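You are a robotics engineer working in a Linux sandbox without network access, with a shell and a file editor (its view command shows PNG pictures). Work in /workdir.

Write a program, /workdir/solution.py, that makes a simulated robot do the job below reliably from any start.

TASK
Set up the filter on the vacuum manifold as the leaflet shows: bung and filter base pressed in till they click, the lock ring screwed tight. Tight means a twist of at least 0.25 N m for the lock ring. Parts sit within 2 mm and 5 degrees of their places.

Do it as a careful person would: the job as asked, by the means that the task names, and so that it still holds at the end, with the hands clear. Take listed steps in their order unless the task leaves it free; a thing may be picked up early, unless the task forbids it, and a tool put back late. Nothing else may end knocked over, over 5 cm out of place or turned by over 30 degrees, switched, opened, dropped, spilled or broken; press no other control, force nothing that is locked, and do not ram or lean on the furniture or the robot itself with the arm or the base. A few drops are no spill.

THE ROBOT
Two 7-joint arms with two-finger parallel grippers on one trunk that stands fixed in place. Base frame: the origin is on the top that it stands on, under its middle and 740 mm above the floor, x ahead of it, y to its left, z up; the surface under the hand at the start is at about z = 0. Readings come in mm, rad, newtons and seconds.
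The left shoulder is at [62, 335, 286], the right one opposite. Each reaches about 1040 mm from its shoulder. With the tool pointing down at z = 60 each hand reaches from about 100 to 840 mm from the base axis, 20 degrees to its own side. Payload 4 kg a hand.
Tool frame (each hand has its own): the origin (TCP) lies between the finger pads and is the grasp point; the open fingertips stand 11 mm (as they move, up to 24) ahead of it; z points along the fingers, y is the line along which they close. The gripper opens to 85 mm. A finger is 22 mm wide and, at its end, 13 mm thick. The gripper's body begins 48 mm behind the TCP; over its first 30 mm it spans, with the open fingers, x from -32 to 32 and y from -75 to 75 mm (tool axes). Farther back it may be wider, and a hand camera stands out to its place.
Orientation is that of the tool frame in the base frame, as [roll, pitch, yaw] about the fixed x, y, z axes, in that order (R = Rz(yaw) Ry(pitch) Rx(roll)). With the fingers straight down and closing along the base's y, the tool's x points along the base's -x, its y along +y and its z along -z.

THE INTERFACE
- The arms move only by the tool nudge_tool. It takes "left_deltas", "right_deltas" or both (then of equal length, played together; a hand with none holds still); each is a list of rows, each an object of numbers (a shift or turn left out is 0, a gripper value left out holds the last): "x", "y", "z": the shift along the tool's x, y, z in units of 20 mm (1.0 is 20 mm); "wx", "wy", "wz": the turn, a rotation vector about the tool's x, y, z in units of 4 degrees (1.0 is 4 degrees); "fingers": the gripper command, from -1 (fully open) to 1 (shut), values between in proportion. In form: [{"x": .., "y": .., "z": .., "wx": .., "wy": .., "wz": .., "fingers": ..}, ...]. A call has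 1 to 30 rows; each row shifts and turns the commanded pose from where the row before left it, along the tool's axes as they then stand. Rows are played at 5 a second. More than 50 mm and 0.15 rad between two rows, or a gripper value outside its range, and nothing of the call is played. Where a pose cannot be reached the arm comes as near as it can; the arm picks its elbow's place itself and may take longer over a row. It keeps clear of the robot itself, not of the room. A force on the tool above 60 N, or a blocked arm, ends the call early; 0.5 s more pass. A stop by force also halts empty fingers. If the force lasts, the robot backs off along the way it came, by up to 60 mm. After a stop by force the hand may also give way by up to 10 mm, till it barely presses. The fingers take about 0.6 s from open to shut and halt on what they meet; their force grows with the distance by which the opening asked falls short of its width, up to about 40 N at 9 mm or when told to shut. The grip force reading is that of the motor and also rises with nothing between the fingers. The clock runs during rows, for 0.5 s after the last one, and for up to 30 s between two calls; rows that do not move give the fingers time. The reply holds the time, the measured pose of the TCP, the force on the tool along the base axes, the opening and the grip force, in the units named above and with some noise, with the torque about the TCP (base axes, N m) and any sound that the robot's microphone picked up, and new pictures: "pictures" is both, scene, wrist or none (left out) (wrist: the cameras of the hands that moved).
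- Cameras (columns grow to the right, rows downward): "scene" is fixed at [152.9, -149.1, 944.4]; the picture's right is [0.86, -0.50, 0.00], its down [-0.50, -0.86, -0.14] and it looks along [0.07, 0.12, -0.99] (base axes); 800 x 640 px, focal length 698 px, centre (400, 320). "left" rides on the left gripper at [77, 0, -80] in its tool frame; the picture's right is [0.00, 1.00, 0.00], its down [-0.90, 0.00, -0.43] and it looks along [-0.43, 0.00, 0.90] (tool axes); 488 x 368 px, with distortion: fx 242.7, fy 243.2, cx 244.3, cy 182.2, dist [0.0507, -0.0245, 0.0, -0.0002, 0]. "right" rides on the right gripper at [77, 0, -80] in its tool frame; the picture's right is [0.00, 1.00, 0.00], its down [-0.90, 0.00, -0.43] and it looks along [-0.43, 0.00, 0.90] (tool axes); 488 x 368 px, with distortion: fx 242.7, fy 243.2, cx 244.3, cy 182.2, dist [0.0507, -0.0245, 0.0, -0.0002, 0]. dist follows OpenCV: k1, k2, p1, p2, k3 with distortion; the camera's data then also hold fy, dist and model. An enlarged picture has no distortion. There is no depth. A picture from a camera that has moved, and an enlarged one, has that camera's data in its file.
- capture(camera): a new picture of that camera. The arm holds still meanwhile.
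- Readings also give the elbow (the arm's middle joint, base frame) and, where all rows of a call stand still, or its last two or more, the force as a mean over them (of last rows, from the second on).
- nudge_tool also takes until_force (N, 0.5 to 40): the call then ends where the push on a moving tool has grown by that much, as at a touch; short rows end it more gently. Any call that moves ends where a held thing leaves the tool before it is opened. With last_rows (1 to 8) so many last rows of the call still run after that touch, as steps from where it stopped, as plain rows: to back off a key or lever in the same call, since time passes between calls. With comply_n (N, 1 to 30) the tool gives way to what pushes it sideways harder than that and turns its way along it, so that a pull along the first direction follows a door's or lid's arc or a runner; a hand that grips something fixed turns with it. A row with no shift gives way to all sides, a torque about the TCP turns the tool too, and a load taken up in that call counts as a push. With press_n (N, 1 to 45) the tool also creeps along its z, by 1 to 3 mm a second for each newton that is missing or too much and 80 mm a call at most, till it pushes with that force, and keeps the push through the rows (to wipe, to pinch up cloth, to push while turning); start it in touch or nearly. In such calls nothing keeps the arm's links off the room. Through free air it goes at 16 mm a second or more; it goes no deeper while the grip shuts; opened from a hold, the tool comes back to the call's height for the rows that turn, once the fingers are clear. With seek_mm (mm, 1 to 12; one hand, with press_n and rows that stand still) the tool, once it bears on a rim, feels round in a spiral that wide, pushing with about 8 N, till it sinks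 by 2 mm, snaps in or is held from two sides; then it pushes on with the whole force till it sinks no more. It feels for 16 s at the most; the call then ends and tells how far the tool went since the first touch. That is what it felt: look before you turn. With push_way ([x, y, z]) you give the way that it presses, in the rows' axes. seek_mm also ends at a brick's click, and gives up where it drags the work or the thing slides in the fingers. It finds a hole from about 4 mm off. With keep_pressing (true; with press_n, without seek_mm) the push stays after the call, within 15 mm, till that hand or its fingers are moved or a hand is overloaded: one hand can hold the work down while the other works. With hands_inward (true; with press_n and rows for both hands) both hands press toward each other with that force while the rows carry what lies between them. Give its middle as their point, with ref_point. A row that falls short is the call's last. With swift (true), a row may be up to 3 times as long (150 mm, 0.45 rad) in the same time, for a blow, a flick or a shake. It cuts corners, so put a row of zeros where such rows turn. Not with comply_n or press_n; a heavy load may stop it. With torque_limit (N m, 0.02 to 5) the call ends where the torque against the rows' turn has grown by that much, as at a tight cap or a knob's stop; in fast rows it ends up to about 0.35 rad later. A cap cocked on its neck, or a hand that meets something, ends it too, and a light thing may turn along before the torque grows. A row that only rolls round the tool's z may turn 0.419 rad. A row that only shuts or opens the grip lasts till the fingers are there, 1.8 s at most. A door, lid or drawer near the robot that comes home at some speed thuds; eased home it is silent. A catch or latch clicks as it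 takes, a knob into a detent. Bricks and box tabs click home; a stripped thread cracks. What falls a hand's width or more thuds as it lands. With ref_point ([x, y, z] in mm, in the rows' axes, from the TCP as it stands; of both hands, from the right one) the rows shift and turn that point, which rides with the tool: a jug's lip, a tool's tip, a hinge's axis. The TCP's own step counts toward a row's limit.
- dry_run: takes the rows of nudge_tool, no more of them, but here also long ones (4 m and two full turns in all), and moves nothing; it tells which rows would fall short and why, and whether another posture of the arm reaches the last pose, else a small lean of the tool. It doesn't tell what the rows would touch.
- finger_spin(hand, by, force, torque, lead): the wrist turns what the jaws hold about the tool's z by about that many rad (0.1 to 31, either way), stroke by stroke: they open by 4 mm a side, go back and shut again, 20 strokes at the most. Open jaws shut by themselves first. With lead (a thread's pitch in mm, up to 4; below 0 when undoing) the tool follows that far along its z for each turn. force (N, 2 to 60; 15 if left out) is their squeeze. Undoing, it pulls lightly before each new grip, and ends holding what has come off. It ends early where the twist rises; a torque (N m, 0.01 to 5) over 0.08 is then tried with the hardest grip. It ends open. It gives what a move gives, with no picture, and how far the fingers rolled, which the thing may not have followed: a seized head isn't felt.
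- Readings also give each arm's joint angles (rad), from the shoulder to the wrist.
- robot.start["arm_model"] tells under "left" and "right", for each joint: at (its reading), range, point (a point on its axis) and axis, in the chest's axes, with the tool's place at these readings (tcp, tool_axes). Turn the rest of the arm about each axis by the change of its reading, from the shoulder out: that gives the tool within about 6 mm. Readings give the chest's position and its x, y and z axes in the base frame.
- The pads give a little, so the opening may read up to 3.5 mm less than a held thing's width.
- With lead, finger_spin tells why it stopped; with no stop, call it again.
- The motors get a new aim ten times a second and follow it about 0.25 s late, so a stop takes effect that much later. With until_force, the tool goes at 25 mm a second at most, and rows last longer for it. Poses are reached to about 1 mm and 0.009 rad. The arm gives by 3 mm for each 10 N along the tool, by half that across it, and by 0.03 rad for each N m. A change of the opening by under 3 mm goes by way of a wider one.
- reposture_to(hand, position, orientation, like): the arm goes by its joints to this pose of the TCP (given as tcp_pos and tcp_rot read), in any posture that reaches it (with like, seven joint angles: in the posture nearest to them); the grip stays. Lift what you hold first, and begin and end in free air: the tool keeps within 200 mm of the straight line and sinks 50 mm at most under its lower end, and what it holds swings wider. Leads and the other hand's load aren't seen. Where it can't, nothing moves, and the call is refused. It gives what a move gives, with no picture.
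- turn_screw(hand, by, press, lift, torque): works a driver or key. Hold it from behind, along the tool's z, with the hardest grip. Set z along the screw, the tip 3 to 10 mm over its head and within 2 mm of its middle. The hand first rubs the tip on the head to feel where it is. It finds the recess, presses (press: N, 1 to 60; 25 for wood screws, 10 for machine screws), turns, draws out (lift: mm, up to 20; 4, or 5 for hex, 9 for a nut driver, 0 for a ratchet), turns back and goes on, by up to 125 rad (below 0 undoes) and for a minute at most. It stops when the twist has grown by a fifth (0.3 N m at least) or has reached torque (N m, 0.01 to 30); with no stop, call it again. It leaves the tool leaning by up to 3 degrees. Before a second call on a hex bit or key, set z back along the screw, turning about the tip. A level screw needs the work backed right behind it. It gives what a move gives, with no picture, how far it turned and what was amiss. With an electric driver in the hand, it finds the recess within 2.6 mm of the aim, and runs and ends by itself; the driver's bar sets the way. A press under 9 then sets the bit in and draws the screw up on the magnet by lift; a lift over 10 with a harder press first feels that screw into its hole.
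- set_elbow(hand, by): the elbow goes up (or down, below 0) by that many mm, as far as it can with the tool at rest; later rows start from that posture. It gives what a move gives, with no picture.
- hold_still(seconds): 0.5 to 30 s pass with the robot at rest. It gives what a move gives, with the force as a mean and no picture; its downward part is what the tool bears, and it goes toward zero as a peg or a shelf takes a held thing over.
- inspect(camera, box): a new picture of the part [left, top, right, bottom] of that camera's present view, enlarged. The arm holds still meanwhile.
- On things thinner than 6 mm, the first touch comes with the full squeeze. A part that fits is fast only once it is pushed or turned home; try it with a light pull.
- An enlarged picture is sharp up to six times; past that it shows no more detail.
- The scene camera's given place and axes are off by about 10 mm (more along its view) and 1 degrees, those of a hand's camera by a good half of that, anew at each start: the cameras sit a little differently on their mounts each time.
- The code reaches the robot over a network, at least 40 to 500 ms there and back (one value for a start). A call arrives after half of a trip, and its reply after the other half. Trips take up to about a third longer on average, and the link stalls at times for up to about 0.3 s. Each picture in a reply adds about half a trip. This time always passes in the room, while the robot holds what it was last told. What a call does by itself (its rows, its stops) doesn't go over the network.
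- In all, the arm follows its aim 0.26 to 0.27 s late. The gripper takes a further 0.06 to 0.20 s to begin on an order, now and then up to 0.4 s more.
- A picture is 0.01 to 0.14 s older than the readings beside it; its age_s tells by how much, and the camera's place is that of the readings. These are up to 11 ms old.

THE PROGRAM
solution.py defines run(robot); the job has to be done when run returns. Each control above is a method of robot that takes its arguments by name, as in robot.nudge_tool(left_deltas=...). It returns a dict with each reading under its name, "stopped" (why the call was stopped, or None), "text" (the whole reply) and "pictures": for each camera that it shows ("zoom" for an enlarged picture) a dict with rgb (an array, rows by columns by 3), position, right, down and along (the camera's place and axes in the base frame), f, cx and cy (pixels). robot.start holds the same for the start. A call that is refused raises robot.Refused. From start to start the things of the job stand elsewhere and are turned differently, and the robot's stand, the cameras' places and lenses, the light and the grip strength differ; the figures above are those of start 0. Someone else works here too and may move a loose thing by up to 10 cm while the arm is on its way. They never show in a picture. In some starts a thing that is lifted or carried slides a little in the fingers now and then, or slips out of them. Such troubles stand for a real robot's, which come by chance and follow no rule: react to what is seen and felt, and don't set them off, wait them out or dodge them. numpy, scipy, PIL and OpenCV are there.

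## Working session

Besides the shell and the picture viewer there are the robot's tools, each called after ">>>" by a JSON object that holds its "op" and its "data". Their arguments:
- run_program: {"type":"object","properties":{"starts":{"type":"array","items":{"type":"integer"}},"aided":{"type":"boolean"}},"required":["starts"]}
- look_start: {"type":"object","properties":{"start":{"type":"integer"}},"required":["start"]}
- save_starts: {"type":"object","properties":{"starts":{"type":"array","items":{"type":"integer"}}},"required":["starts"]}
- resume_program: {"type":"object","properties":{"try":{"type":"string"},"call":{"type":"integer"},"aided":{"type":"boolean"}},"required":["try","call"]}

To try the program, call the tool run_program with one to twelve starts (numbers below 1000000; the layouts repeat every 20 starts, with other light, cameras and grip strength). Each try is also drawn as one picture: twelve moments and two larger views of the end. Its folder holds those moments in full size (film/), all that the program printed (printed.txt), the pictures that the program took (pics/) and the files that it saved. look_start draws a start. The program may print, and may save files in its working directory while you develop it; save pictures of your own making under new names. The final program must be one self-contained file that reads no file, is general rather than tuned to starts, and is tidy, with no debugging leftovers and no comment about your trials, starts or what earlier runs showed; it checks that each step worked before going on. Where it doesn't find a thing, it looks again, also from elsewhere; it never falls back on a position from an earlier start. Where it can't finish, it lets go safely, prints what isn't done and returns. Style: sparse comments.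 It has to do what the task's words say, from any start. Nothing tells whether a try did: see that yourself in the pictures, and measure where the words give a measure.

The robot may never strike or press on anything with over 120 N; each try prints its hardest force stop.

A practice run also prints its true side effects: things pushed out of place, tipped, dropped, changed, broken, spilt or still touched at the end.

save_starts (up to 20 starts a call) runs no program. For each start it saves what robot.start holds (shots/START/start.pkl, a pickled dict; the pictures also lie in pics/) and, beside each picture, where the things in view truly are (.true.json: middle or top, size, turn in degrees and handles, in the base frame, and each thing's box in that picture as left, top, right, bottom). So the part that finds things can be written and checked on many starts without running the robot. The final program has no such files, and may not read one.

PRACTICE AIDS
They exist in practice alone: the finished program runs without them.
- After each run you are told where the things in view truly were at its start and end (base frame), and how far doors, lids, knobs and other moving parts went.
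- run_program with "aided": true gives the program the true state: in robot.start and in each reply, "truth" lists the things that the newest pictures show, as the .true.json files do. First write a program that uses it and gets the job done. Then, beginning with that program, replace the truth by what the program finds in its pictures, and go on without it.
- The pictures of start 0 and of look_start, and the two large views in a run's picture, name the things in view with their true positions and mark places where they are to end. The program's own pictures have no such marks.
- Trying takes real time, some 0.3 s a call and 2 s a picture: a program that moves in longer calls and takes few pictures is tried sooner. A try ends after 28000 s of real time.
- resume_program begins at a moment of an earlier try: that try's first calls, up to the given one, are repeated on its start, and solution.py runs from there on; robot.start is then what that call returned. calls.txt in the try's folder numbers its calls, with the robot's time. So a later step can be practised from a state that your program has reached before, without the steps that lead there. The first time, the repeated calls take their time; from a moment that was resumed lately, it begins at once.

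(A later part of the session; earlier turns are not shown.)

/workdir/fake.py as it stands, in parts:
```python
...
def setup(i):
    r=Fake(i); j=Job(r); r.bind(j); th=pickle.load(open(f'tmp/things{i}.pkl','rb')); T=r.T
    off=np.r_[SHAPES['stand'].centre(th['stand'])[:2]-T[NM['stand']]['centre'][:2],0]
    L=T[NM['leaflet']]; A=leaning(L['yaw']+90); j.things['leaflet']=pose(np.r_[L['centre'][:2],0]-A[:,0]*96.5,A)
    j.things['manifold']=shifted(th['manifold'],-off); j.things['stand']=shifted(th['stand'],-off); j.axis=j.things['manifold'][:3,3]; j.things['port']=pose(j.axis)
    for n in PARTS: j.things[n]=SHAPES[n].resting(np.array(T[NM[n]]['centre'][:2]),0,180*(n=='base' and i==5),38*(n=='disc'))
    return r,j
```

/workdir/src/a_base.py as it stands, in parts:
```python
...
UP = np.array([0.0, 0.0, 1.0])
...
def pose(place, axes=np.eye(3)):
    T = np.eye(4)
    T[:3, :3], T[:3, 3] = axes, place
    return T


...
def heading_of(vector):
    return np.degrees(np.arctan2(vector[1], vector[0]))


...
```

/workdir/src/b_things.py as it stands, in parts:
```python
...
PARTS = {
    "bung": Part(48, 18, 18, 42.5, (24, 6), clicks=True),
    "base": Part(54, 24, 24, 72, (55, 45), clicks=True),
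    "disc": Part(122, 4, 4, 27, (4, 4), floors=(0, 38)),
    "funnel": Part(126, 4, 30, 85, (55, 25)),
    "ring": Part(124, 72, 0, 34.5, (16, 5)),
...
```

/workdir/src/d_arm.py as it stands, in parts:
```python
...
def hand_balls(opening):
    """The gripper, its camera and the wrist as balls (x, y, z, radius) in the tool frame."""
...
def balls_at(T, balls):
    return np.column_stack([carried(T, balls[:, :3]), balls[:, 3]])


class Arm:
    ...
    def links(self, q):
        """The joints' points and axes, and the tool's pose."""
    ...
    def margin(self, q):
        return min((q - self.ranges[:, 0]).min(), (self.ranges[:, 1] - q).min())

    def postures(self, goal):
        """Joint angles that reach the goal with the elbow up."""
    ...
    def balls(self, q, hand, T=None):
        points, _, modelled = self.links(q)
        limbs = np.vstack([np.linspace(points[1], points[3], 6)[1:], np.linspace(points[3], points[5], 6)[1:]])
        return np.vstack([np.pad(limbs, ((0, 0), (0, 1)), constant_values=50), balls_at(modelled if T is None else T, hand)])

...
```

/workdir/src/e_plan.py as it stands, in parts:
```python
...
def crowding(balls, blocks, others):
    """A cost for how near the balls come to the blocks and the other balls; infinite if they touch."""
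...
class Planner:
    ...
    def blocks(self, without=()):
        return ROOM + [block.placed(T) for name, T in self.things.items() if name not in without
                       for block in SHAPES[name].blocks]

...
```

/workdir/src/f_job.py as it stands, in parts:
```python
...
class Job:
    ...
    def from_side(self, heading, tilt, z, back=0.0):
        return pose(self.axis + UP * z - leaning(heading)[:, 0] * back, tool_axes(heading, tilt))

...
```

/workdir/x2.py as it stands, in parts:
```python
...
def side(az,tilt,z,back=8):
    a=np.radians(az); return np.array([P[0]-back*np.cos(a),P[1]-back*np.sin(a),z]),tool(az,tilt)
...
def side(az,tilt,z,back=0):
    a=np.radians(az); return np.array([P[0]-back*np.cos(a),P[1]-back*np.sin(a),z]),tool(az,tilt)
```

```bash
cd /workdir && cat src/c_view.py; cat dev.py build.py fake.py t13.py tv.py
```

```text
# ---------------------------------------------------------------- seeing

RESTING = (50, 50, 0.01, 1e-4, 1e-4, 1)
LOOSE = (5, 5, 5, 0.1, 0.1, 0.1)
SEEN, SURE = 0.4, 0.6


def camera_of(picture):
    axes = np.column_stack([picture["right"], picture["down"], picture["along"]])
    return pose(picture["position"], Rotation.from_matrix(axes).as_matrix())


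class View:
    """An undistorted picture, in which shapes are searched for and fitted."""

    def __init__(self, picture, camera):
        self.eye, self.axes = camera[:3, 3], camera[:3, :3]
        self.f, self.principal = picture["f"], np.array([picture["cx"], picture["cy"]]) - 0.5
        self.tone = np.log(cv2.GaussianBlur(np.asarray(picture["rgb"], np.float32), (0, 0), 0.8) + 8)
        self.size = np.array(self.tone.shape[1::-1])
        red, green, blue = np.moveaxis(self.tone, 2, 0)
        cool = blue - red
        mat = (cool > 0.17) & (cool < 0.55)
        mat_cool, mat_light = (np.median(cool[mat]), np.median(green[mat])) if mat.mean() > 0.03 else (0.3, 4.9)
        pale = ramp(mat_cool - cool, 0.05, 0.13) * ramp(cool, -0.45, -0.3)
        self.paints = {"red": ramp(red - green, 0.3, 0.5), "blue": ramp(cool - mat_cool, 0.25, 0.42), "pale": pale,
                       "yellow": ramp(green - blue, 0.25, 0.45) * ramp(red - green, 0.55, 0.4),
                       "white": pale * ramp(green - mat_light, 0, 0.2),
                       "glass": pale * ramp(green - mat_light, 0.55, 0.35) * ramp(green - mat_light, -0.5, -0.3)}
        gx, gy = (cv2.Sobel(self.tone, cv2.CV_32F, d, 1 - d) / 8 for d in (1, 0))
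        along, across = (gx * gx - gy * gy).sum(2), 2 * (gx * gy).sum(2)
        strength, angle = ramp(np.hypot(along, across) ** 0.5, 0.01, 0.04), np.arctan2(across, along) / 2
        self.edges = np.array([strength * np.cos(angle - k * np.pi / 12) ** 16 for k in range(12)])

    def project(self, points):
        seen = (points - self.eye) @ self.axes
        return seen[..., :2] / np.maximum(seen[..., 2:], 1) * self.f + self.principal

    def scale(self, point):
        return self.f / max((point - self.eye) @ self.axes[:, 2], 30)

    def normals(self, points, ways):
        """The directions across the edges in the picture, and their numbers among self.edges."""
        normals = unit(self.project(points + 0.1 * ways) - self.project(points))[:, ::-1] * [1, -1]
        return normals, np.rint(np.arctan2(normals[:, 1], normals[:, 0]) * 12 / np.pi).astype(int) % 12

    def read(self, image, pixels, *layer):
        pixels = np.rint(pixels).astype(int)
        inside = ((pixels >= 0) & (pixels < self.size)).all(-1)
        column, row = np.moveaxis(pixels * inside[..., None], -1, 0)
        return image[(*layer, row, column)] * inside

    def paint_match(self, shape, T, faces, shifts=np.zeros(3)):
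        painted, bare = (self.read(self.paints[shape.paint], self.project(points + shifts[..., None, :]))
                         for points in (faces, carried(T, shape.bare)))
        return np.maximum(painted.sum(-1) / max(len(faces), 1) - bare.sum(-1) / max(len(shape.bare), 1), 0)

    def nearest_edges(self, points, normals, reach):
        """For each point the offset in pixels to the best edge along its normal, and how clear that edge is."""
        offsets = np.arange(-reach - 1, reach + 1.01, 0.5)
        scan = (self.project(points)[:, None] + offsets[:, None] * normals[:, None]).astype(np.float32)
        tones = cv2.remap(self.tone, scan[..., 0], scan[..., 1], cv2.INTER_CUBIC, borderMode=cv2.BORDER_REPLICATE)
        slope = np.linalg.norm(tones[:, 2:] - tones[:, :-2], axis=2)
        before, here, after = slope[:, :-2], slope[:, 1:-1], slope[:, 2:]
        found = offsets[2:-2] + 0.25 * (before - after) / np.minimum(before - 2 * here + after, -1e-6)
        peak = (here >= before) & (here >= after)
        best = np.arange(len(points)), (peak * np.sqrt(here) / (1 + (offsets[2:-2] / reach) ** 2)).argmax(1)
        inside = ((scan[:, [0, -1]] >= 0) & (scan[:, [0, -1]] < self.size)).all((1, 2))
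        return np.clip(found[best], -reach, reach), (peak * ramp(here, 0.01, 0.04))[best] * inside

    def fit(self, shape, T, leeway=RESTING, reach=4.0, axes=np.eye(3)):
        """Moves the shape onto the picture's edges, as far as leeway along and about axes allows; gives (score, pose)."""
        scale = self.scale(shape.centre(T))
        fine = max(2, 0.6 * scale)
        stiffness, moved = np.diag((fine / np.array(leeway)) ** 2), np.zeros(6)
        for pixels in np.geomspace(max(fine, reach * scale), fine, 8):
            points, ways, _ = shape.outline(T, self.eye)
            normals, _ = self.normals(points, ways)
            offsets, clear = self.nearest_edges(points, normals, pixels)
            centre = shape.centre(T)
            motions = [*axes.T, *(np.cross(axis, points - centre) for axis in axes.T)]
            J = np.column_stack([((self.project(points + 1e-3 * m) - self.project(points)) * normals).sum(1) * 1e3
                                 for m in motions])
            change = np.zeros(6)
            for _ in range(4):
                weight = 100 / len(points) * clear / (1 + (3 * (offsets - J @ change) / pixels) ** 2)
                change = np.linalg.solve(J.T * weight @ J + stiffness, J.T * weight @ offsets - stiffness @ moved)
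            moved += change
            T = pose(centre + axes @ change[:3], turn(axes @ change[3:])) @ shifted(T, -centre)
        return self.rate(shape, T, fine), T

    def rate(self, shape, T, fine):
        points, ways, faces = shape.outline(T, self.eye)
        normals, layers = self.normals(points, ways)
        offsets, _ = self.nearest_edges(points, normals, fine)
        match = self.read(self.edges, self.project(points) + offsets[:, None] * normals, layers)
        return (match * ramp(abs(offsets) / fine, 1, 0.5)).mean() * np.sqrt(self.paint_match(shape, T, faces))

    def search(self, shape, spots, step, floors=(0,), tilts=(0,)):
        """The best (score, pose) of the shape resting over one of the spots."""
        width = 2 * int(0.6 * step * self.scale(np.r_[spots.mean(0), 0]) + 0.5) + 1
        edges = np.array([cv2.dilate(e, np.ones((width, width), np.uint8)) for e in self.edges])
        rests = [(heading, tilt, floor) for tilt in tilts for floor in floors
                 for heading in (range(0, 360, 12) if tilt % 180 else shape.turns)]
        tiles = np.floor(spots / (20 * step)) @ [1, 1000]
        found = {}
        for tile in np.unique(tiles):
            here = np.pad(spots[tiles == tile], ((0, 0), (0, 1)))
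            columns = self.project(here[:, None] + grid((0, 0, 0), (0, 0, 70), 10))
            if self.read(self.paints[shape.paint], columns).max() < 0.7:
                continue
            for rest in rests:
                T = shape.resting(here.mean(0)[:2], *rest)
                points, ways, faces = shape.outline(T, self.eye)
                painted = self.paint_match(shape, T, faces[::1 + len(faces) // 20], here - here.mean(0))
                shifts, painted = (here - here.mean(0))[painted > 0.3], painted[painted > 0.3]
                if len(shifts):
                    match = self.read(edges, self.project(points + shifts[:, None]), self.normals(points, ways)[1])
                    scores = match.mean(1) * np.sqrt(painted)
                    for _ in range(3):
                        best = shifts[scores.argmax()]
                        found.setdefault(rest[1:], []).append((scores.max(), shifted(T, best)))
                        scores = scores * (np.linalg.norm(shifts - best, axis=1) > 1.5 * step)
        fits = [self.fit(shape, T, reach=1.2 * step)
                for kind in found.values() for _, T in sorted(kind, key=lambda f: -f[0])[:6]]
        return max(fits, key=lambda f: f[0], default=(0.0, None))


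# ---- dev
import time, pickle, sys
np.set_printoptions(precision=2, suppress=True, linewidth=200)
NM={'bung':'rubber bung','base':'filter base','disc':'sintered filter disc','funnel':'filter funnel','ring':'lock ring','stand':'filter parts stand','leaflet':'filter leaflet'}
DEV={'n':0,'job':None,'truth':{},'pic':0}
def LOG(*a):
    j=DEV['job']; open('log.txt','a').write(f"[{DEV['n']} {j.link.reading['time'] if j else 0:.0f}s cpu{time.process_time():.0f}] "+' '.join(map(str,a))+'\n')
_call=Link.call
def call(self,control,**k):
    DEV['n']+=1
    try: r=_call(self,control,**k)
    except self.robot.Refused as e: LOG('REFUSED',control,e); raise
    ex=[l[:150] for l in r['text'].split('\n') if not l.startswith(('time','left_','right_','chest','left joints','right joints','hardest','stops so','truth','taken'))]
    if ex and control!='inspect': LOG('   !',ex)
    if control=='inspect': DEV['pic']+=1
    for t in r.get('truth',[]) or []: DEV['truth'][t['name']]=t
    return r
Link.call=call
def tru(name):
    t=DEV['truth'].get(NM.get(name)); return (t['centre'],t['tilt']) if t else ''
_vi=View.__init__
def vi(self,picture,camera): _vi(self,picture,camera); self.id=DEV['n']; self.rgb=picture['rgb']; self.camera=camera; self.picture=picture; self.last=None
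View.__init__=vi
def snap(v,items,tag):
    im=np.ascontiguousarray(np.asarray(v.rgb)[...,::-1]).copy()
    for sh,T in items:
        if T is None: continue
        for u in v.project(sh.outline(T,v.eye)[0]): cv2.circle(im,tuple(np.rint(u).astype(int).tolist()),1,(255,0,255),-1)
    cv2.imwrite(f'v{v.id:04d}_{tag}.jpg',im)
    pickle.dump((v.camera,[T for _,T in items],DEV['truth'],[(a.pose,a.grip) for a in DEV['job'].arms]),open(f'v{v.id:04d}_{tag}.pkl','wb'))
def nameof(shape): return next((n for n,s in SHAPES.items() if s is shape or (s.paint==shape.paint and s.height==shape.height and n in PARTS)),'?')
_fit=View.fit; _search=View.search
def search(self,shape,*a,**k):
    DEV['quiet']=True; t=time.process_time(); r=_search(self,shape,*a,**k); DEV['quiet']=False; n=nameof(shape)
    if r[0]>0.2: LOG(f'   search {n} {r[0]:.2f}',shape.centre(r[1]),f'tilt {tilt_of(r[1]):.0f} {time.process_time()-t:.1f}s',tru(n))
    return r
def fit(self,shape,T,leeway=RESTING,*a,**k):
    r=_fit(self,shape,T,leeway,*a,**k); n=nameof(shape)
    if not DEV.get('quiet'):
        if r[0]>0.2: LOG(f'   fit {n} {r[0]:.2f}',shape.centre(r[1]),'moved',shape.centre(r[1])-shape.centre(T),f'tilt {tilt_of(r[1]):.1f}',tru(n))
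        if not DEV.get('noticing') and (self.last is None or r[0]>self.last): self.last=r[0]; snap(self,[(shape,r[1])],n)
    return r
View.search=search; View.fit=fit
_notice=Job.notice
def notice(self,view,names,*a,**k):
    DEV['noticing']=True; r=_notice(self,view,names,*a,**k); DEV['noticing']=False
    LOG('  noticed',r); snap(view,[(SHAPES[n],self.things[n]) for n in r],'notice'); return r
Job.notice=notice
def wrap(cls,name,show=None):
    f=getattr(cls,name)
    def g(self,*a,**k):
        if show is None: LOG(name,*[x.side if isinstance(x,Arm) else x for x in a if isinstance(x,(Arm,str))])
        t=time.process_time()
        try: r=f(self,*a,**k)
        except Failed as e: LOG('FAILED in',name,e); raise
        if show: LOG(' ',name,show(self,r,*a),f'{time.process_time()-t:.1f}s')
        return r
    setattr(cls,name,g)
for n in('find_port','take','put_on','put_down','tighten','click_bung','let_go','screw','back_out'): wrap(Job,n)
def desc(T): return f"{T[:3,3].round(0)} h{heading_of(np.cross(T[:3,1],-UP)):.0f} t{np.degrees(np.arcsin(np.clip(T[2,0],-1,1))):.0f}"
wrap(Planner,'plan',lambda s,r,*a:f"{r[0].arm.side} {desc(r[0].stops[0])} way {['J' if isinstance(w,Posture) else round(w[2,3]) for w in r[1]]} from q {r[0].arm.read('joint angles')}")
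wrap(Job,'adjust_cameras',lambda s,r,*a:f"{r[0]} miss {r[1]} "+' '.join(f"{x.mount_error[:3,3]} {np.degrees(turn_of(x.mount_error[:3,:3]))}" for x in s.arms))
wrap(Job,'sits',lambda s,r,arm,n,z:f"{n} {r} {s.things[n][:3,3]-s.axis-UP*z} tilt {tilt_of(s.things[n]):.1f}")
wrap(Job,'sink',lambda s,r,arm,z,l:f"push {r:.1f} at {arm.pose[:3,3]} over {arm.pose[2,3]-z:.1f} F {arm.force}"+(f" foot-axis {(arm.pose@arm.grip)[:3,3]-s.axis}" if arm.load else ''))
_gg=Job.gauge_grip
def gg(self,arm):
    a=arm.grip; _gg(self,arm); LOG('  gauge',arm.load,'foot',a[:3,3],'->',arm.grip[:3,3],f'turned {angle_between(a,arm.grip):.1f}')
Job.gauge_grip=gg
wrap(Arm,'fingers',lambda s,r,o:f"{s.side} {o:.0f} -> {s.read('opening')} {s.read('grasp_force')} at {s.pose[:3,3]} F {s.force}")
_tw=Job.twist
def tw(self,arm,holder):
    r=_tw(self,arm,holder); LOG(f'   twist {r:.2f}',arm.read('moment'),holder.read('moment'),desc(arm.pose),arm.force,holder.read('force')); return r
Job.twist=tw
_shift=Arm.shift
def shift(self,by,*a,**k):
    r=_shift(self,by,*a,**k); LOG('     shift',np.array(by),'->',self.pose[:3,3],self.force,'STOP' if r else ''); return r
Arm.shift=shift
_ns=Job.next_step
def ns(self):
    pickle.dump((self.things,self.stack,self.scene_error,self.axis,self.tight,self.link.sounds,[(a.mount,a.mount_error,a.load,a.grip) for a in self.arms]),open(f"state{DEV['n']:04d}.pkl",'wb'))
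    LOG('=== step; stack',self.stack,self.link.sounds); return _ns(self)
Job.next_step=ns
def run(robot):
    j=Job(robot); DEV['job']=j
    if RESUME:
        DEV['n']=RESUME[0]; st=pickle.loads(RESUME[1]); j.things.update(st[0]); j.stack,j.scene_error,j.axis,j.tight,j.link.sounds=st[1:6]
        for a,s in zip(j.arms,st[6]): a.mount,a.mount_error,a.load,a.grip=s
    try: j.do()
    finally: print('sounds',j.link.sounds,'calls',DEV['n'],'pics',DEV['pic'],'cpu',round(time.process_time()),'time',j.link.reading['time'])
import sys,glob
s=''.join(open(f).read() for f in sorted(glob.glob('src/*.py')))
if len(sys.argv)>1:
    s+=open('dev.py').read()
    if len(sys.argv)>2:
        f=glob.glob(f'runs/{sys.argv[2]}*/state{int(sys.argv[3]):04d}.pkl')[0]; s+=f"RESUME=({sys.argv[3]},{open(f,'rb').read()!r})\n"
    else: s+="RESUME=None\n"
open('solution.py','w').write(s); compile(s,'solution.py','exec')
from tv import *
class Fake:
    """kinematics only"""
    class Refused(Exception): pass
    def __init__(s,i): s.start,s.T=start(i); s.r=dict(s.start); s.cmd={}
    def bind(s,j): s.arms={a.side:a for a in j.arms}; s.cmd={k:a.pose for k,a in s.arms.items()}
    def set(s,h,T,q):
        s.cmd[h]=T; s.r.update({h+'_tcp_pos':T[:3,3],h+'_tcp_rot':Rotation.from_matrix(T[:3,:3]).as_euler('xyz'),h+'_joint angles':q})
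    def nudge_tool(s,**k):
        h='left' if 'left_deltas' in k else 'right'; a=s.arms[h]; T=s.cmd[h]; q=np.array(s.r[h+'_joint angles'])
        for r in k[h+'_deltas']:
            T=T@pose([20*r.get(x,0) for x in 'xyz'],turn([np.radians(4*r.get('w'+x,0)) for x in 'xyz'])); q=a.solve(q,T)
            if a.margin(q)<0: print('  LIMIT',h,q)
            if 'fingers' in r: s.r[h+'_opening']=max((1-r['fingers'])*42.5,s.width)
        s.set(h,T,q); return dict(s.r,text='',stopped=None)
    width=0
    def reposture_to(s,hand,position,orientation,like):
        s.set(hand,pose(position,Rotation.from_euler('xyz',orientation).as_matrix()),np.array(like)); return dict(s.r,text='',stopped=None)
def desc(T): return f"h{heading_of(np.cross(T[:3,1],-UP)):.0f}/t{np.degrees(np.arcsin(np.clip(T[2,0],-1,1))):.0f}"
def setup(i):
    r=Fake(i); j=Job(r); r.bind(j); th=pickle.load(open(f'tmp/things{i}.pkl','rb')); T=r.T
    off=np.r_[SHAPES['stand'].centre(th['stand'])[:2]-T[NM['stand']]['centre'][:2],0]
    L=T[NM['leaflet']]; A=leaning(L['yaw']+90); j.things['leaflet']=pose(np.r_[L['centre'][:2],0]-A[:,0]*96.5,A)
    j.things['manifold']=shifted(th['manifold'],-off); j.things['stand']=shifted(th['stand'],-off); j.axis=j.things['manifold'][:3,3]; j.things['port']=pose(j.axis)
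    for n in PARTS: j.things[n]=SHAPES[n].resting(np.array(T[NM[n]]['centre'][:2]),0,180*(n=='base' and i==5),38*(n=='disc'))
    return r,j
from fake import *
for i in map(int,sys.argv[1:]):
    r,j=setup(i); t=time.time(); out=f'{i} port {j.axis[:2].round()} '
    try:
        for a in j.arms: j.park(a)
        for n in PARTS: j.things[n]=pose(j.axis+UP*PARTS[n].seat); j.stack.append(n)
        strokes=j.side_grips(j.arms,(65,57),RING_HOME+RING_GRIP+3,8,np.linspace(0,STROKE,4))
        c=j.planner.plan(strokes,70,['port',*j.stack])[0]; arm=c.arm; out+=f'first {arm.side} {desc(c.stops[1])} '
        h,G=j.reach_in(j.side_grips([a for a in j.arms if a is not arm],(72,65),90),64); h.fingers(47); out+=f'hold {desc(G)} m{h.margin(h.read("joint angles")):.2f} '
        _,G=j.reach_in([c for c in strokes if c.arm is arm],72); gaps=[];ms=[]
        for k in range(10):
            arm.move([j.screwed(shifted(G,-3*UP),5*k)]); B=arm.balls(arm.read('joint angles'),hand_balls(66),arm.pose); O=j.planner.others(arm); gaps.append((cdist(B[:,:3],O[:,:3])-B[:,3:]-O[:,3]).min()); ms.append(arm.margin(arm.read('joint angles')))
        out+=f'screw {desc(G)} gap {min(gaps):.0f} m{min(ms):.2f} '
        j.back_out(arm,72); j.park(arm); j.back_out(h,64); j.park(h)
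        a,G=j.reach_in(j.side_grips(j.arms,(60,),80,back=24),46); out+=f'click {a.side} {desc(G)}'
    except Failed as e: out+='FAILED '+str(e)
    print(out,f'{time.time()-t:.0f}s',flush=True)
import pickle,json,glob,time,sys
exec(''.join(open(f).read() for f in sorted(glob.glob('src/*.py'))))
from mont import mont
np.set_printoptions(precision=2,suppress=True,linewidth=200)
NM={'bung':'rubber bung','base':'filter base','disc':'sintered filter disc','funnel':'filter funnel','ring':'lock ring','stand':'filter parts stand','leaflet':'filter leaflet'}
def draw(v,rgb,items,k=1):
    im=cv2.resize(np.ascontiguousarray(rgb),None,fx=k,fy=k,interpolation=cv2.INTER_CUBIC)
    for n,T in items:
        if T is None: continue
        for u in v.project((SHAPES[n] if isinstance(n,str) else n).outline(T,v.eye)[0]): cv2.circle(im,tuple(np.rint((u+.5)*k-.5).astype(int).tolist()),1 if k>1 else 0,(255,0,255),-1)
    return im
def loadpic(f):
    d=json.load(open(f.replace('.png','.json'))); d['rgb']=cv2.imread(f)[...,::-1]; return d
def start(i):
    st=pickle.load(open(f'shots/{i}/start.pkl','rb')); T={}
    for f in glob.glob(f'shots/{i}/pics/*.true.json'):
        for t in json.load(open(f))['things']: T[t['name']]=t
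    return st,T
def saved(run,pat):
    for f in sorted(glob.glob(f'runs/{run}*/v*_{pat}.pkl')):
        d=f.rsplit('/',1)[0]; n=int(f.rsplit('/',1)[1][1:5]); cam,Ts,truth,arms=pickle.load(open(f,'rb'))
        calls=[int(l.split()[0]) for l in open(d+'/calls.txt') if 'inspect' in l]; g=sorted(glob.glob(f'{d}/pics/*_zoom.png'),key=lambda x:int(x.split('/')[-1].split('_')[0]))
        yield n,loadpic(g[calls.index(n)-len(calls)]),cam,Ts,truth,arms
class R:
    class Refused(Exception): pass
def job(i):
    r=R(); r.start=start(i%20)[0]; return Job(r)
```

View /workdir/start0/pics/000_scene.png

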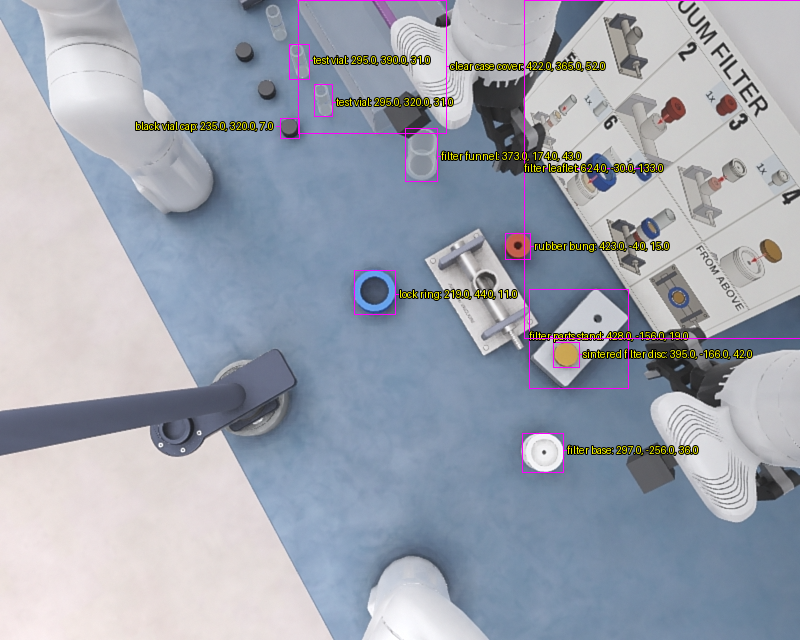

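```bash
cd /workdir && cat > t14.py <<'E'
from fake import *
for i in map(int,sys.argv[1:]):
    r,j=setup(i)
    for n in PARTS: j.things[n]=pose(j.axis+UP*PARTS[n].seat); j.stack.append(n)
    print(i,'port',j.axis[:2].round(),'manifold h',round(heading_of(j.things['manifold'][:3,0])),'leaflet',j.things['leaflet'][:2,3].round(),round(heading_of(j.things['leaflet'][:3,0])))
    if i==int(sys.argv[1]): print(j.arms[0].ranges.T, j.arms[0].links(np.zeros(7))[0], j.arms[0].links(np.zeros(7))[2])
    B=j.planner.blocks(['port',*j.stack]); far=np.array([[0,0,-5000,1.]])
    for arm in j.arms:
        for what,tilt,z,back,op in (('hold',72,92,10,64),('hold',62,94,10,64),('screw',65,140,8,70),('screw',52,142,8,70)):
            row=''
            for h in range(0,-361,-10):
                G=j.from_side(h*arm.outward,tilt,z,back); hand=hand_balls(op)
                ps=arm.postures(G); ps=[p for p in ps if crowding(arm.balls(p,hand),B,far)<np.inf]
                if ps:
                    p=max(ps,key=arm.margin); row+=f' {h*arm.outward}:{arm.margin(p):.1f}/{crowding(arm.balls(p,hand),B,far):.0f}'
            print('  ',arm.side[0],what,tilt,row)
E
OMP_NUM_THREADS=1 python3 t14.py 0 1 4 5 6 19
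```

```text
0 port [353. -34.] manifold h 90 leaflet [528. -30.] 0
[[-3.05 -2.2  -3.05  0.03 -3.05 -2.04 -3.05]
 [ 3.05  2.2   3.05  2.53  3.05  2.04  3.05]] [[  60.1   330.2   157.6 ]
 [  60.07  335.55  285.9 ]
 [  60.03  341.97  496.34]
 [  60.06  335.64  706.65]
 [  59.96  329.21  915.14]
 [  60.02  329.04 1021.1 ]
 [  60.05  328.89 1188.5 ]] [[  -1.      0.     -0.     60.  ]
 [  -0.     -1.     -0.    328.88]
 [  -0.     -0.      1.   1330.6 ]
 [   0.      0.      0.      1.  ]]
   l hold 72  -20:0.1/4 -90:0.2/5 -100:0.4/5 -110:0.6/1 -120:0.7/0 -130:0.8/0 -300:0.2/0 -310:0.4/43 -320:0.4/0 -330:0.6/15 -340:0.7/40 -350:0.5/3
   l hold 62  0:0.4/43 -10:0.3/50 -20:0.1/1 -90:0.2/0 -100:0.4/0 -110:0.5/0 -120:0.7/0 -130:0.9/0 -140:0.9/0 -150:0.7/32 -290:0.3/8 -300:0.4/0 -310:0.5/24 -320:0.6/0 -330:0.7/1 -340:0.7/18 -350:0.6/2 -360:0.4/43
   l screw 65  -90:0.2/0 -100:0.4/0 -110:0.5/0 -120:0.7/0 -130:0.9/0 -140:0.9/0 -150:0.6/6 -160:0.4/53 -290:0.2/11 -300:0.3/0 -310:0.5/25 -320:0.5/0 -330:0.6/4 -340:0.7/29 -350:0.6/0
   l screw 52  0:0.4/0 -10:0.3/0 -20:0.2/0 -80:0.1/0 -90:0.3/0 -100:0.4/0 -110:0.5/0 -120:0.7/0 -130:0.8/0 -140:1.0/0 -150:0.8/0 -160:0.6/0 -170:0.4/0 -180:0.2/0 -280:0.2/0 -290:0.4/13 -300:0.5/53 -310:0.6/16 -320:0.7/0 -330:0.8/0 -340:0.7/0 -350:0.6/0 -360:0.4/0
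   r hold 72  90:0.2/5 100:0.4/5 110:0.6/1 120:0.7/0 130:0.8/0 280:0.2/20 290:0.3/33 300:0.4/0 310:0.6/50 320:0.6/0 330:0.7/7 340:0.5/38
   r hold 62  0:0.2/43 90:0.2/0 100:0.3/0 110:0.5/0 120:0.7/0 130:0.8/0 140:0.9/0 150:0.7/31 270:0.2/0 280:0.3/36 290:0.5/39 300:0.5/0 310:0.6/0 320:0.7/0 330:0.7/1 340:0.5/1 350:0.4/50 360:0.2/43
   r screw 65  90:0.2/0 100:0.3/0 110:0.5/0 120:0.7/0 130:0.8/0 140:0.8/0 150:0.6/6 160:0.4/52 280:0.3/41 290:0.4/44 300:0.5/0 310:0.5/48 320:0.6/0 330:0.7/1 340:0.5/0
   r screw 52  0:0.2/0 90:0.2/0 100:0.3/0 110:0.5/0 120:0.6/0 130:0.8/0 140:0.9/0 150:0.8/0 160:0.6/0 170:0.4/0 180:0.3/0 190:0.2/0 260:0.2/0 270:0.3/0 280:0.4/0 290:0.6/19 300:0.6/0 310:0.7/26 320:0.7/0 330:0.6/0 340:0.5/0 350:0.3/0 360:0.2/0
1 port [351.  69.] manifold h 89 leaflet [479. -23.] 8
   l hold 72  0:0.1/27 -90:0.2/12 -100:0.4/12 -110:0.6/6 -120:0.7/4 -130:0.8/24 -270:0.2/5 -280:0.3/48 -290:0.5/51 -300:0.5/1 -310:0.6/50 -320:0.6/0 -330:0.6/5 -340:0.4/56 -360:0.1/27
   l hold 62  -90:0.2/0 -100:0.3/0 -110:0.5/0 -120:0.6/0 -130:0.8/0 -260:0.2/0 -270:0.3/0 -280:0.5/44 -290:0.6/24 -300:0.5/0 -310:0.7/0 -320:0.7/0 -330:0.5/1 -340:0.4/13 -350:0.2/52
   l screw 65  -90:0.2/0 -100:0.3/0 -110:0.5/0 -120:0.6/0 -130:0.8/0 -140:0.8/34 -270:0.2/0 -280:0.4/51 -290:0.5/27 -300:0.5/0 -310:0.6/0 -320:0.7/0 -330:0.5/0 -340:0.4/20
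   l screw 52  -90:0.2/0 -100:0.3/0 -110:0.5/0 -120:0.6/0 -130:0.7/0 -140:0.9/0 -150:0.7/1 -160:0.6/6 -170:0.4/8 -180:0.3/7 -190:0.2/3 -200:0.2/0 -240:0.1/0 -250:0.2/0 -260:0.3/0 -270:0.4/0 -280:0.5/0 -290:0.7/46 -300:0.6/0 -310:0.7/0 -320:0.6/0 -330:0.5/0 -340:0.4/0 -350:0.2/0
   r hold 72  0:0.5/27 20:0.2/55 80:0.1/5 90:0.3/5 100:0.4/5 110:0.6/1 120:0.8/0 130:0.8/48 300:0.2/35 310:0.3/39 320:0.4/1 330:0.5/23 340:0.6/52 350:0.5/3 360:0.5/27
   r hold 62  0:0.5/4 10:0.4/52 20:0.2/13 80:0.1/0 90:0.3/0 100:0.4/0 110:0.6/0 120:0.7/0 130:0.9/0 140:0.9/43 300:0.3/44 310:0.4/24 320:0.5/0 330:0.6/1 340:0.8/20 350:0.7/51 360:0.5/4
   r screw 65  0:0.5/5 20:0.2/19 90:0.2/0 100:0.4/0 110:0.6/0 120:0.7/0 130:0.9/0 140:0.9/11 300:0.2/50 310:0.4/27 320:0.4/0 330:0.6/4 340:0.7/35 350:0.6/0 360:0.5/5
   r screw 52  0:0.5/0 10:0.4/0 20:0.3/0 30:0.2/0 80:0.2/0 90:0.3/0 100:0.4/0 110:0.6/0 120:0.7/0 130:0.9/0 140:1.0/0 150:0.8/0 160:0.6/0 170:0.4/3 180:0.2/7 290:0.2/3 300:0.4/40 310:0.5/6 320:0.6/0 330:0.7/0 340:0.8/0 350:0.7/0 360:0.5/0
4 port [300. 120.] manifold h 90 leaflet [467. 142.] -2
   l hold 72  -100:0.3/15 -110:0.4/10 -120:0.6/9 -130:0.7/10 -250:0.1/1 -260:0.2/5 -270:0.3/49 -280:0.5/36 -290:0.4/1 -300:0.5/0 -310:0.6/0 -320:0.6/36
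   l hold 62  -100:0.2/8 -110:0.3/6 -120:0.5/3 -130:0.6/0 -140:0.7/0 -150:0.8/41 -220:0.1/6 -230:0.2/0 -240:0.2/0 -250:0.3/0 -260:0.4/0 -270:0.5/0 -280:0.6/31 -290:0.5/0 -300:0.6/0 -310:0.6/0 -320:0.5/0
   l screw 65  -100:0.2/0 -110:0.3/0 -120:0.5/0 -130:0.6/0 -140:0.7/0 -150:0.7/11 -240:0.1/0 -250:0.2/0 -260:0.3/0 -270:0.4/1 -280:0.5/33 -290:0.4/0 -300:0.5/0 -310:0.6/0 -320:0.5/0
   l screw 52  -100:0.2/0 -110:0.3/0 -120:0.4/0 -130:0.5/0 -140:0.7/0 -150:0.8/0 -160:0.7/0 -170:0.6/0 -180:0.5/0 -190:0.4/0 -200:0.3/0 -210:0.3/0 -220:0.2/0 -230:0.3/0 -240:0.3/0 -250:0.4/0 -260:0.5/0 -270:0.6/9 -280:0.5/0 -290:0.5/1 -300:0.6/0 -310:0.6/0 -320:0.5/0 -330:0.3/28
   r hold 72  0:0.5/19 40:0.1/0 90:0.2/5 100:0.3/5 110:0.5/1 120:0.7/0 130:0.9/1 330:0.2/5 340:0.3/12 350:0.8/36 360:0.5/19
   r hold 62  0:0.7/12 10:0.5/56 40:0.1/0 90:0.2/0 100:0.3/0 110:0.5/0 120:0.6/0 130:0.8/0 140:1.0/7 310:0.2/4 320:0.4/35 330:0.4/1 340:0.5/1 350:0.6/2 360:0.7/12
   r screw 65  0:0.6/29 90:0.2/0 100:0.3/0 110:0.5/0 120:0.6/0 130:0.8/0 140:1.0/0 150:0.8/31 320:0.3/37 330:0.3/0 340:0.4/0 350:0.5/2 360:0.6/29
   r screw 52  0:0.7/2 10:0.6/7 30:0.3/28 40:0.2/0 50:0.1/0 80:0.2/0 90:0.3/0 100:0.4/0 110:0.5/0 120:0.7/0 130:0.8/0 140:1.0/0 150:0.9/0 160:0.7/0 170:0.5/0 180:0.3/0 300:0.2/29 310:0.4/55 320:0.4/2 330:0.6/36 340:0.6/0 350:0.7/0 360:0.7/2
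5 port [295.  86.] manifold h 45 leaflet [400. -24.] -50
   l hold 72  0:0.1/27 -100:0.2/9 -110:0.4/8 -120:0.5/10 -130:0.7/9 -140:0.8/7 -150:0.7/3 -160:0.5/0 -170:0.4/0 -180:0.3/33 -280:0.4/48 -290:0.4/4 -300:0.4/3 -310:0.5/8 -320:0.6/50 -360:0.1/27
   l hold 62  -100:0.2/0 -110:0.3/0 -120:0.5/0 -130:0.6/0 -140:0.7/0 -150:0.8/0 -160:0.7/0 -170:0.5/0 -180:0.4/0 -190:0.3/18 -270:0.4/19 -280:0.5/39 -290:0.4/0 -300:0.5/0 -310:0.6/0 -320:0.6/34 -330:0.5/52
   l screw 65  -100:0.2/0 -110:0.3/0 -120:0.5/0 -130:0.6/0 -140:0.7/0 -150:0.7/0 -160:0.6/0 -170:0.4/0 -180:0.3/0 -190:0.2/1 -270:0.3/3 -280:0.4/40 -290:0.4/4 -300:0.5/0 -310:0.6/0 -320:0.6/46 -330:0.5/55
   l screw 52  -100:0.1/0 -110:0.3/0 -120:0.4/0 -130:0.5/0 -140:0.7/0 -150:0.8/0 -160:0.7/0 -170:0.6/0 -180:0.5/0 -190:0.4/0 -200:0.3/0 -210:0.3/0 -220:0.2/0 -230:0.2/0 -240:0.2/0 -250:0.3/0 -260:0.4/0 -270:0.5/8 -280:0.5/0 -290:0.5/5 -300:0.5/0 -310:0.6/0 -320:0.6/0 -330:0.4/17
   r hold 72  0:0.3/32 30:0.1/64 310:0.1/25 320:0.2/5 330:0.3/4 340:0.7/56 350:0.5/18 360:0.3/32
   r hold 62  0:0.5/25 30:0.1/51 90:0.1/19 170:0.5/48 180:0.3/0 300:0.2/34 310:0.3/7 320:0.4/38 330:0.4/2 340:0.5/1 350:0.6/4 360:0.5/25
   r screw 65  0:0.4/39 30:0.1/55 170:0.4/7 180:0.2/0 310:0.2/6 320:0.3/33 330:0.3/0 340:0.4/0 350:0.5/17 360:0.4/39
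   r screw 52  0:0.6/25 30:0.2/17 90:0.2/0 100:0.3/0 110:0.4/0 120:0.6/0 130:0.7/0 140:0.9/0 150:0.9/0 160:0.7/0 170:0.6/0 180:0.4/0 190:0.2/0 290:0.2/40 300:0.3/15 310:0.4/0 320:0.5/9 330:0.7/46 340:0.6/0 350:0.7/0 360:0.6/25
6 port [250. -29.] manifold h 89 leaflet [418.   6.] 1
   l hold 72  -110:0.3/1 -120:0.4/0 -130:0.6/12 -300:0.1/18 -310:0.2/2 -320:0.2/8 -330:0.8/22 -340:0.8/28
   l hold 62  -110:0.2/0 -120:0.4/0 -130:0.5/0 -140:0.7/2 -290:0.2/46 -300:0.3/5 -310:0.4/43 -320:0.4/0 -330:0.8/55 -340:0.6/57
   l screw 65  -110:0.2/0 -120:0.4/0 -130:0.5/0 -140:0.7/0 -150:0.8/20 -290:0.1/47 -300:0.2/5 -310:0.3/45 -320:0.3/0 -330:0.4/15 -340:0.3/7
   l screw 52  -110:0.2/0 -120:0.4/0 -130:0.5/0 -140:0.6/0 -150:0.8/0 -160:0.9/0 -170:0.7/0 -180:0.6/0 -190:0.4/0 -200:0.3/0 -210:0.2/0 -270:0.2/0 -280:0.2/0 -290:0.3/39 -300:0.4/0 -310:0.5/26 -320:0.5/0 -330:0.5/4 -340:0.6/55
   r hold 72  10:0.2/85 110:0.2/0 120:0.4/0 130:0.5/0 280:0.1/17 290:0.2/0 300:0.3/12 310:0.3/0 320:0.7/48 330:0.4/48
   r hold 62  10:0.1/47 110:0.2/0 120:0.3/0 130:0.5/0 140:0.6/0 150:0.8/42 260:0.1/0 270:0.2/41 280:0.3/1 290:0.4/52 300:0.4/0 310:0.5/46 320:0.5/0 330:0.6/32
   r screw 65  110:0.2/0 120:0.3/0 130:0.5/0 140:0.6/0 150:0.8/11 270:0.1/43 280:0.2/13 290:0.3/47 300:0.3/1 310:0.3/0 320:0.4/0 330:0.3/4
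   r screw 52  110:0.2/0 120:0.3/0 130:0.4/0 140:0.6/0 150:0.7/0 160:0.8/0 170:0.7/0 180:0.6/0 190:0.5/0 200:0.4/0 210:0.3/0 220:0.2/0 230:0.2/0 240:0.1/0 250:0.2/0 260:0.3/0 270:0.3/36 280:0.4/3 290:0.3/0 300:0.4/0 310:0.5/22 320:0.5/0 330:0.6/41
19 port [298.  20.] manifold h 90 leaflet [469.  -8.] 2
   l hold 72  -100:0.2/7 -110:0.4/1 -120:0.5/0 -130:0.7/0 -280:0.1/28 -290:0.2/2 -300:0.3/0 -310:0.4/5 -320:0.5/49 -330:0.4/1 -340:0.5/41
   l hold 62  -100:0.2/0 -110:0.3/0 -120:0.5/0 -130:0.6/0 -140:0.8/4 -270:0.2/0 -280:0.3/40 -290:0.4/1 -300:0.5/44 -310:0.5/0 -320:0.6/23 -330:0.6/1 -340:0.5/35
   l screw 65  -100:0.2/0 -110:0.3/0 -120:0.5/0 -130:0.6/0 -140:0.8/0 -150:0.8/24 -280:0.2/43 -290:0.3/1 -300:0.4/51 -310:0.4/0 -320:0.6/39 -330:0.5/0 -340:0.5/48
   l screw 52  -10:0.1/28 -100:0.2/0 -110:0.3/0 -120:0.5/0 -130:0.6/0 -140:0.7/0 -150:0.9/0 -160:0.7/0 -170:0.6/0 -180:0.5/0 -190:0.3/0 -200:0.2/0 -210:0.2/0 -250:0.1/0 -260:0.2/0 -270:0.3/0 -280:0.4/41 -290:0.5/1 -300:0.5/0 -310:0.6/0 -320:0.6/2 -330:0.6/0 -340:0.5/15
   r hold 72  100:0.2/5 110:0.4/1 120:0.6/0 130:0.7/0 300:0.2/0 310:0.3/9 320:0.3/0 330:0.4/1 340:0.4/3
   r hold 62  100:0.2/0 110:0.4/0 120:0.5/0 130:0.7/0 140:0.8/0 150:0.9/33 280:0.2/16 290:0.3/0 300:0.4/44 310:0.4/0 320:0.6/17 330:0.5/1 340:0.6/2
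   r screw 65  100:0.2/0 110:0.4/0 120:0.5/0 130:0.7/0 140:0.8/0 150:0.8/7 290:0.2/12 300:0.3/45 310:0.4/0 320:0.5/35 330:0.4/0 340:0.5/7
   r screw 52  100:0.2/0 110:0.4/0 120:0.5/0 130:0.6/0 140:0.8/0 150:0.9/0 160:0.7/0 170:0.6/0 180:0.4/0 190:0.3/0 200:0.2/0 270:0.2/0 280:0.3/30 290:0.4/0 300:0.5/42 310:0.5/0 320:0.6/3 330:0.7/37 340:0.6/0 350:0.5/28
```

```bash
cd /workdir && cat > t15.py <<'E'
from fake import *
r,j=setup(0)
for th,zh,bh in ((72,90,0),(72,92,10),(65,94,10),(58,96,10)):
  for ts,zs,bs in ((65,140,8),(58,139,10),(52,139,10)):
    H=balls_at(j.from_side(0,th,zh,bh),hand_balls(47)); row=[]
    for sep in range(180,79,-10):
        S=balls_at(j.from_side(sep,ts,zs,bs),hand_balls(66)); D=cdist(S[:,:3],H[:,:3])-S[:,3:]-H[:,3]; k=np.unravel_index(D.argmin(),D.shape); row.append(f'{D.min():3.0f}({k[0]:2d},{k[1]:2d})')
    print((th,zh,bh),(ts,zs,bs),*row)
print(hand_balls(66))
E
OMP_NUM_THREADS=1 python3 t15.py; ls runs | tail -5; ls runs/033*/ | head -80
```

```text
(72, 90, 0) (65, 140, 8)  19( 8,17)  16( 8,17)  14( 8,17)  11( 8,21)   7( 8,21)   4( 8,21)   3( 8,21)   4( 8,21)   2( 8, 0)   1( 8, 0)   2( 8, 0)
(72, 90, 0) (58, 139, 10)  19( 8,17)  15( 8,17)  13( 8,17)  12( 8,21)   7( 8,21)   3( 8,21)   1( 8,21)   1( 8,21)   3( 8, 0)   0( 8, 0)   0( 8, 0)
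(72, 90, 0) (52, 139, 10)  19( 8,17)  15( 8,17)  13( 8,17)  11( 8,17)   7( 8,21)   3( 8,21)   1( 8,21)   1( 8,21)   2( 8,21)   0( 8, 0)  -0( 8, 0)
(72, 92, 10) (65, 140, 8)  23( 8,15)  19( 8,17)  15( 8,17)  13( 8,17)  12( 8,21)   8( 8,21)   6( 8,21)   6( 8,21)   8( 8,21)  10(10,21)   7(16, 0)
(72, 92, 10) (58, 139, 10)  22( 8,15)  19( 8,17)  15( 8,17)  12( 8,17)  11( 8,17)   8( 8,21)   5( 8,21)   4( 8,21)   5( 8,21)   8( 8,21)   8( 8,20)
(72, 92, 10) (52, 139, 10)  21( 8,15)  19( 8,17)  15( 8,17)  12( 8,17)  10( 8,17)   8( 8,21)   5( 8,21)   3( 8,21)   4( 8,21)   7( 8,21)   8( 8,20)
(65, 94, 10) (65, 140, 8)  19( 8,17)  15( 8,17)  11( 8,17)   9( 8,17)   6( 8,21)   1( 8,21)  -1( 8,21)  -1( 8,21)   2(10,21)  -0(18,23)  -3(18,23)
(65, 94, 10) (58, 139, 10)  20( 8,15)  15( 8,17)  11( 8,17)   8( 8,17)   6( 8,17)   2( 8,21)  -2( 8,21)  -3( 8,21)  -1( 8,21)   2(10,21)  -0(16, 0)
(65, 94, 10) (52, 139, 10)  20( 8,15)  16( 8,17)  11( 8,17)   8( 8,17)   6( 8,17)   2( 8,21)  -2( 8,21)  -3( 8,21)  -2( 8,21)   2(10,21)   0(16, 0)
(58, 96, 10) (65, 140, 8)  16( 8,17)  11( 8,17)   7( 8,17)   4( 8,17)   0( 8,21)  -5( 8,21)  -7( 8,21)  -7( 8,21)  -5(10,21) -11(18,23) -13(18,23)
(58, 96, 10) (58, 139, 10)  17( 8,17)  12( 8,17)   7( 8,17)   4( 8,17)   2(12,21)  -4( 8,21)  -8( 8,21)  -9( 8,21)  -6( 8,21)  -8(18,23) -10(18,23)
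(58, 96, 10) (52, 139, 10)  17( 8,17)  12( 8,17)   7( 8,17)   3( 8,17)   1(12,21)  -3( 8,21)  -8( 8,21)  -9( 8,21)  -7( 8,21)  -5(10,21)  -8(16, 0)
[[   0.      0.    -80.     32.  ]
 [  83.      0.   -100.     25.  ]
 [ -36.      0.   -102.     24.  ]
 [   0.      0.   -112.     40.  ]
 [   0.      0.   -155.     46.  ]
 [   0.      0.   -205.     46.  ]
 [   0.      0.   -255.     46.  ]
 [   0.      0.   -309.     46.  ]
 [  -5.    -39.5    10.87    7.  ]
 [  -5.     39.5    10.87    7.  ]
 [  -5.    -39.5    -2.13    7.  ]
 [  -5.     39.5    -2.13    7.  ]
 [   5.    -39.5    10.87    7.  ]
 [   5.     39.5    10.87    7.  ]
 [   5.    -39.5    -2.13    7.  ]
 [   5.     39.5    -2.13    7.  ]
 [   0.    -46.    -24.13   14.  ]
 [   0.     46.    -24.13   14.  ]
 [   0.    -58.43  -42.     15.  ]
 [   0.     58.43  -42.     15.  ]
 [   0.    -25.    -45.     19.  ]
 [   0.     25.    -45.     19.  ]
 [   0.    -40.    -72.     23.  ]
 [   0.     40.    -72.     23.  ]
 [  57.    -26.   -152.     30.  ]
 [  57.     26.   -152.     30.  ]]
029_start36
030_start36
031_start36
032_start36
033_start36
calls.txt
film
film.png
log.txt
pics
printed.txt
solution.py
state0000.pkl
state0033.pkl
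state0039.pkl
state0087.pkl
state0138.pkl
state0168.pkl
state0200.pkl
state0239.pkl
state0250.pkl
state0259.pkl
state0268.pkl
state0277.pkl
state0286.pkl
state0295.pkl
state0304.pkl
state0313.pkl
state0322.pkl
v0007_notice.jpg
v0007_notice.pkl
v0009_notice.jpg
v0009_notice.pkl
v0010_port.jpg
v0010_port.pkl
v0012_port.jpg
v0012_port.pkl
v0014_port.jpg
v0014_port.pkl
v0016_port.jpg
v0016_port.pkl
v0018_port.jpg
v0018_port.pkl
v0020_port.jpg
v0020_port.pkl
v0023_port.jpg
v0023_port.pkl
v0025_port.jpg
v0025_port.pkl
v0027_port.jpg
v0027_port.pkl
v0029_port.jpg
v0029_port.pkl
v0031_port.jpg
v0031_port.pkl
v0033_port.jpg
v0033_port.pkl
v0035_notice.jpg
v0035_notice.pkl
v0037_notice.jpg
v0037_notice.pkl
v0039_bung.jpg
v0039_bung.pkl
v0041_notice.jpg
v0041_notice.pkl
v0043_notice.jpg
v0043_notice.pkl
v0045_bung.jpg
v0045_bung.pkl
v0055_bung.jpg
v0055_bung.pkl
v0087_bung.jpg
v0087_bung.pkl
v0089_notice.jpg
v0089_notice.pkl
v0091_notice.jpg
v0091_notice.pkl
v0093_base.jpg
v0093_base.pkl
v0103_base.jpg
v0103_base.pkl
v0138_base.jpg
v0138_base.pkl
v0140_notice.jpg
v0140_notice.pkl
```

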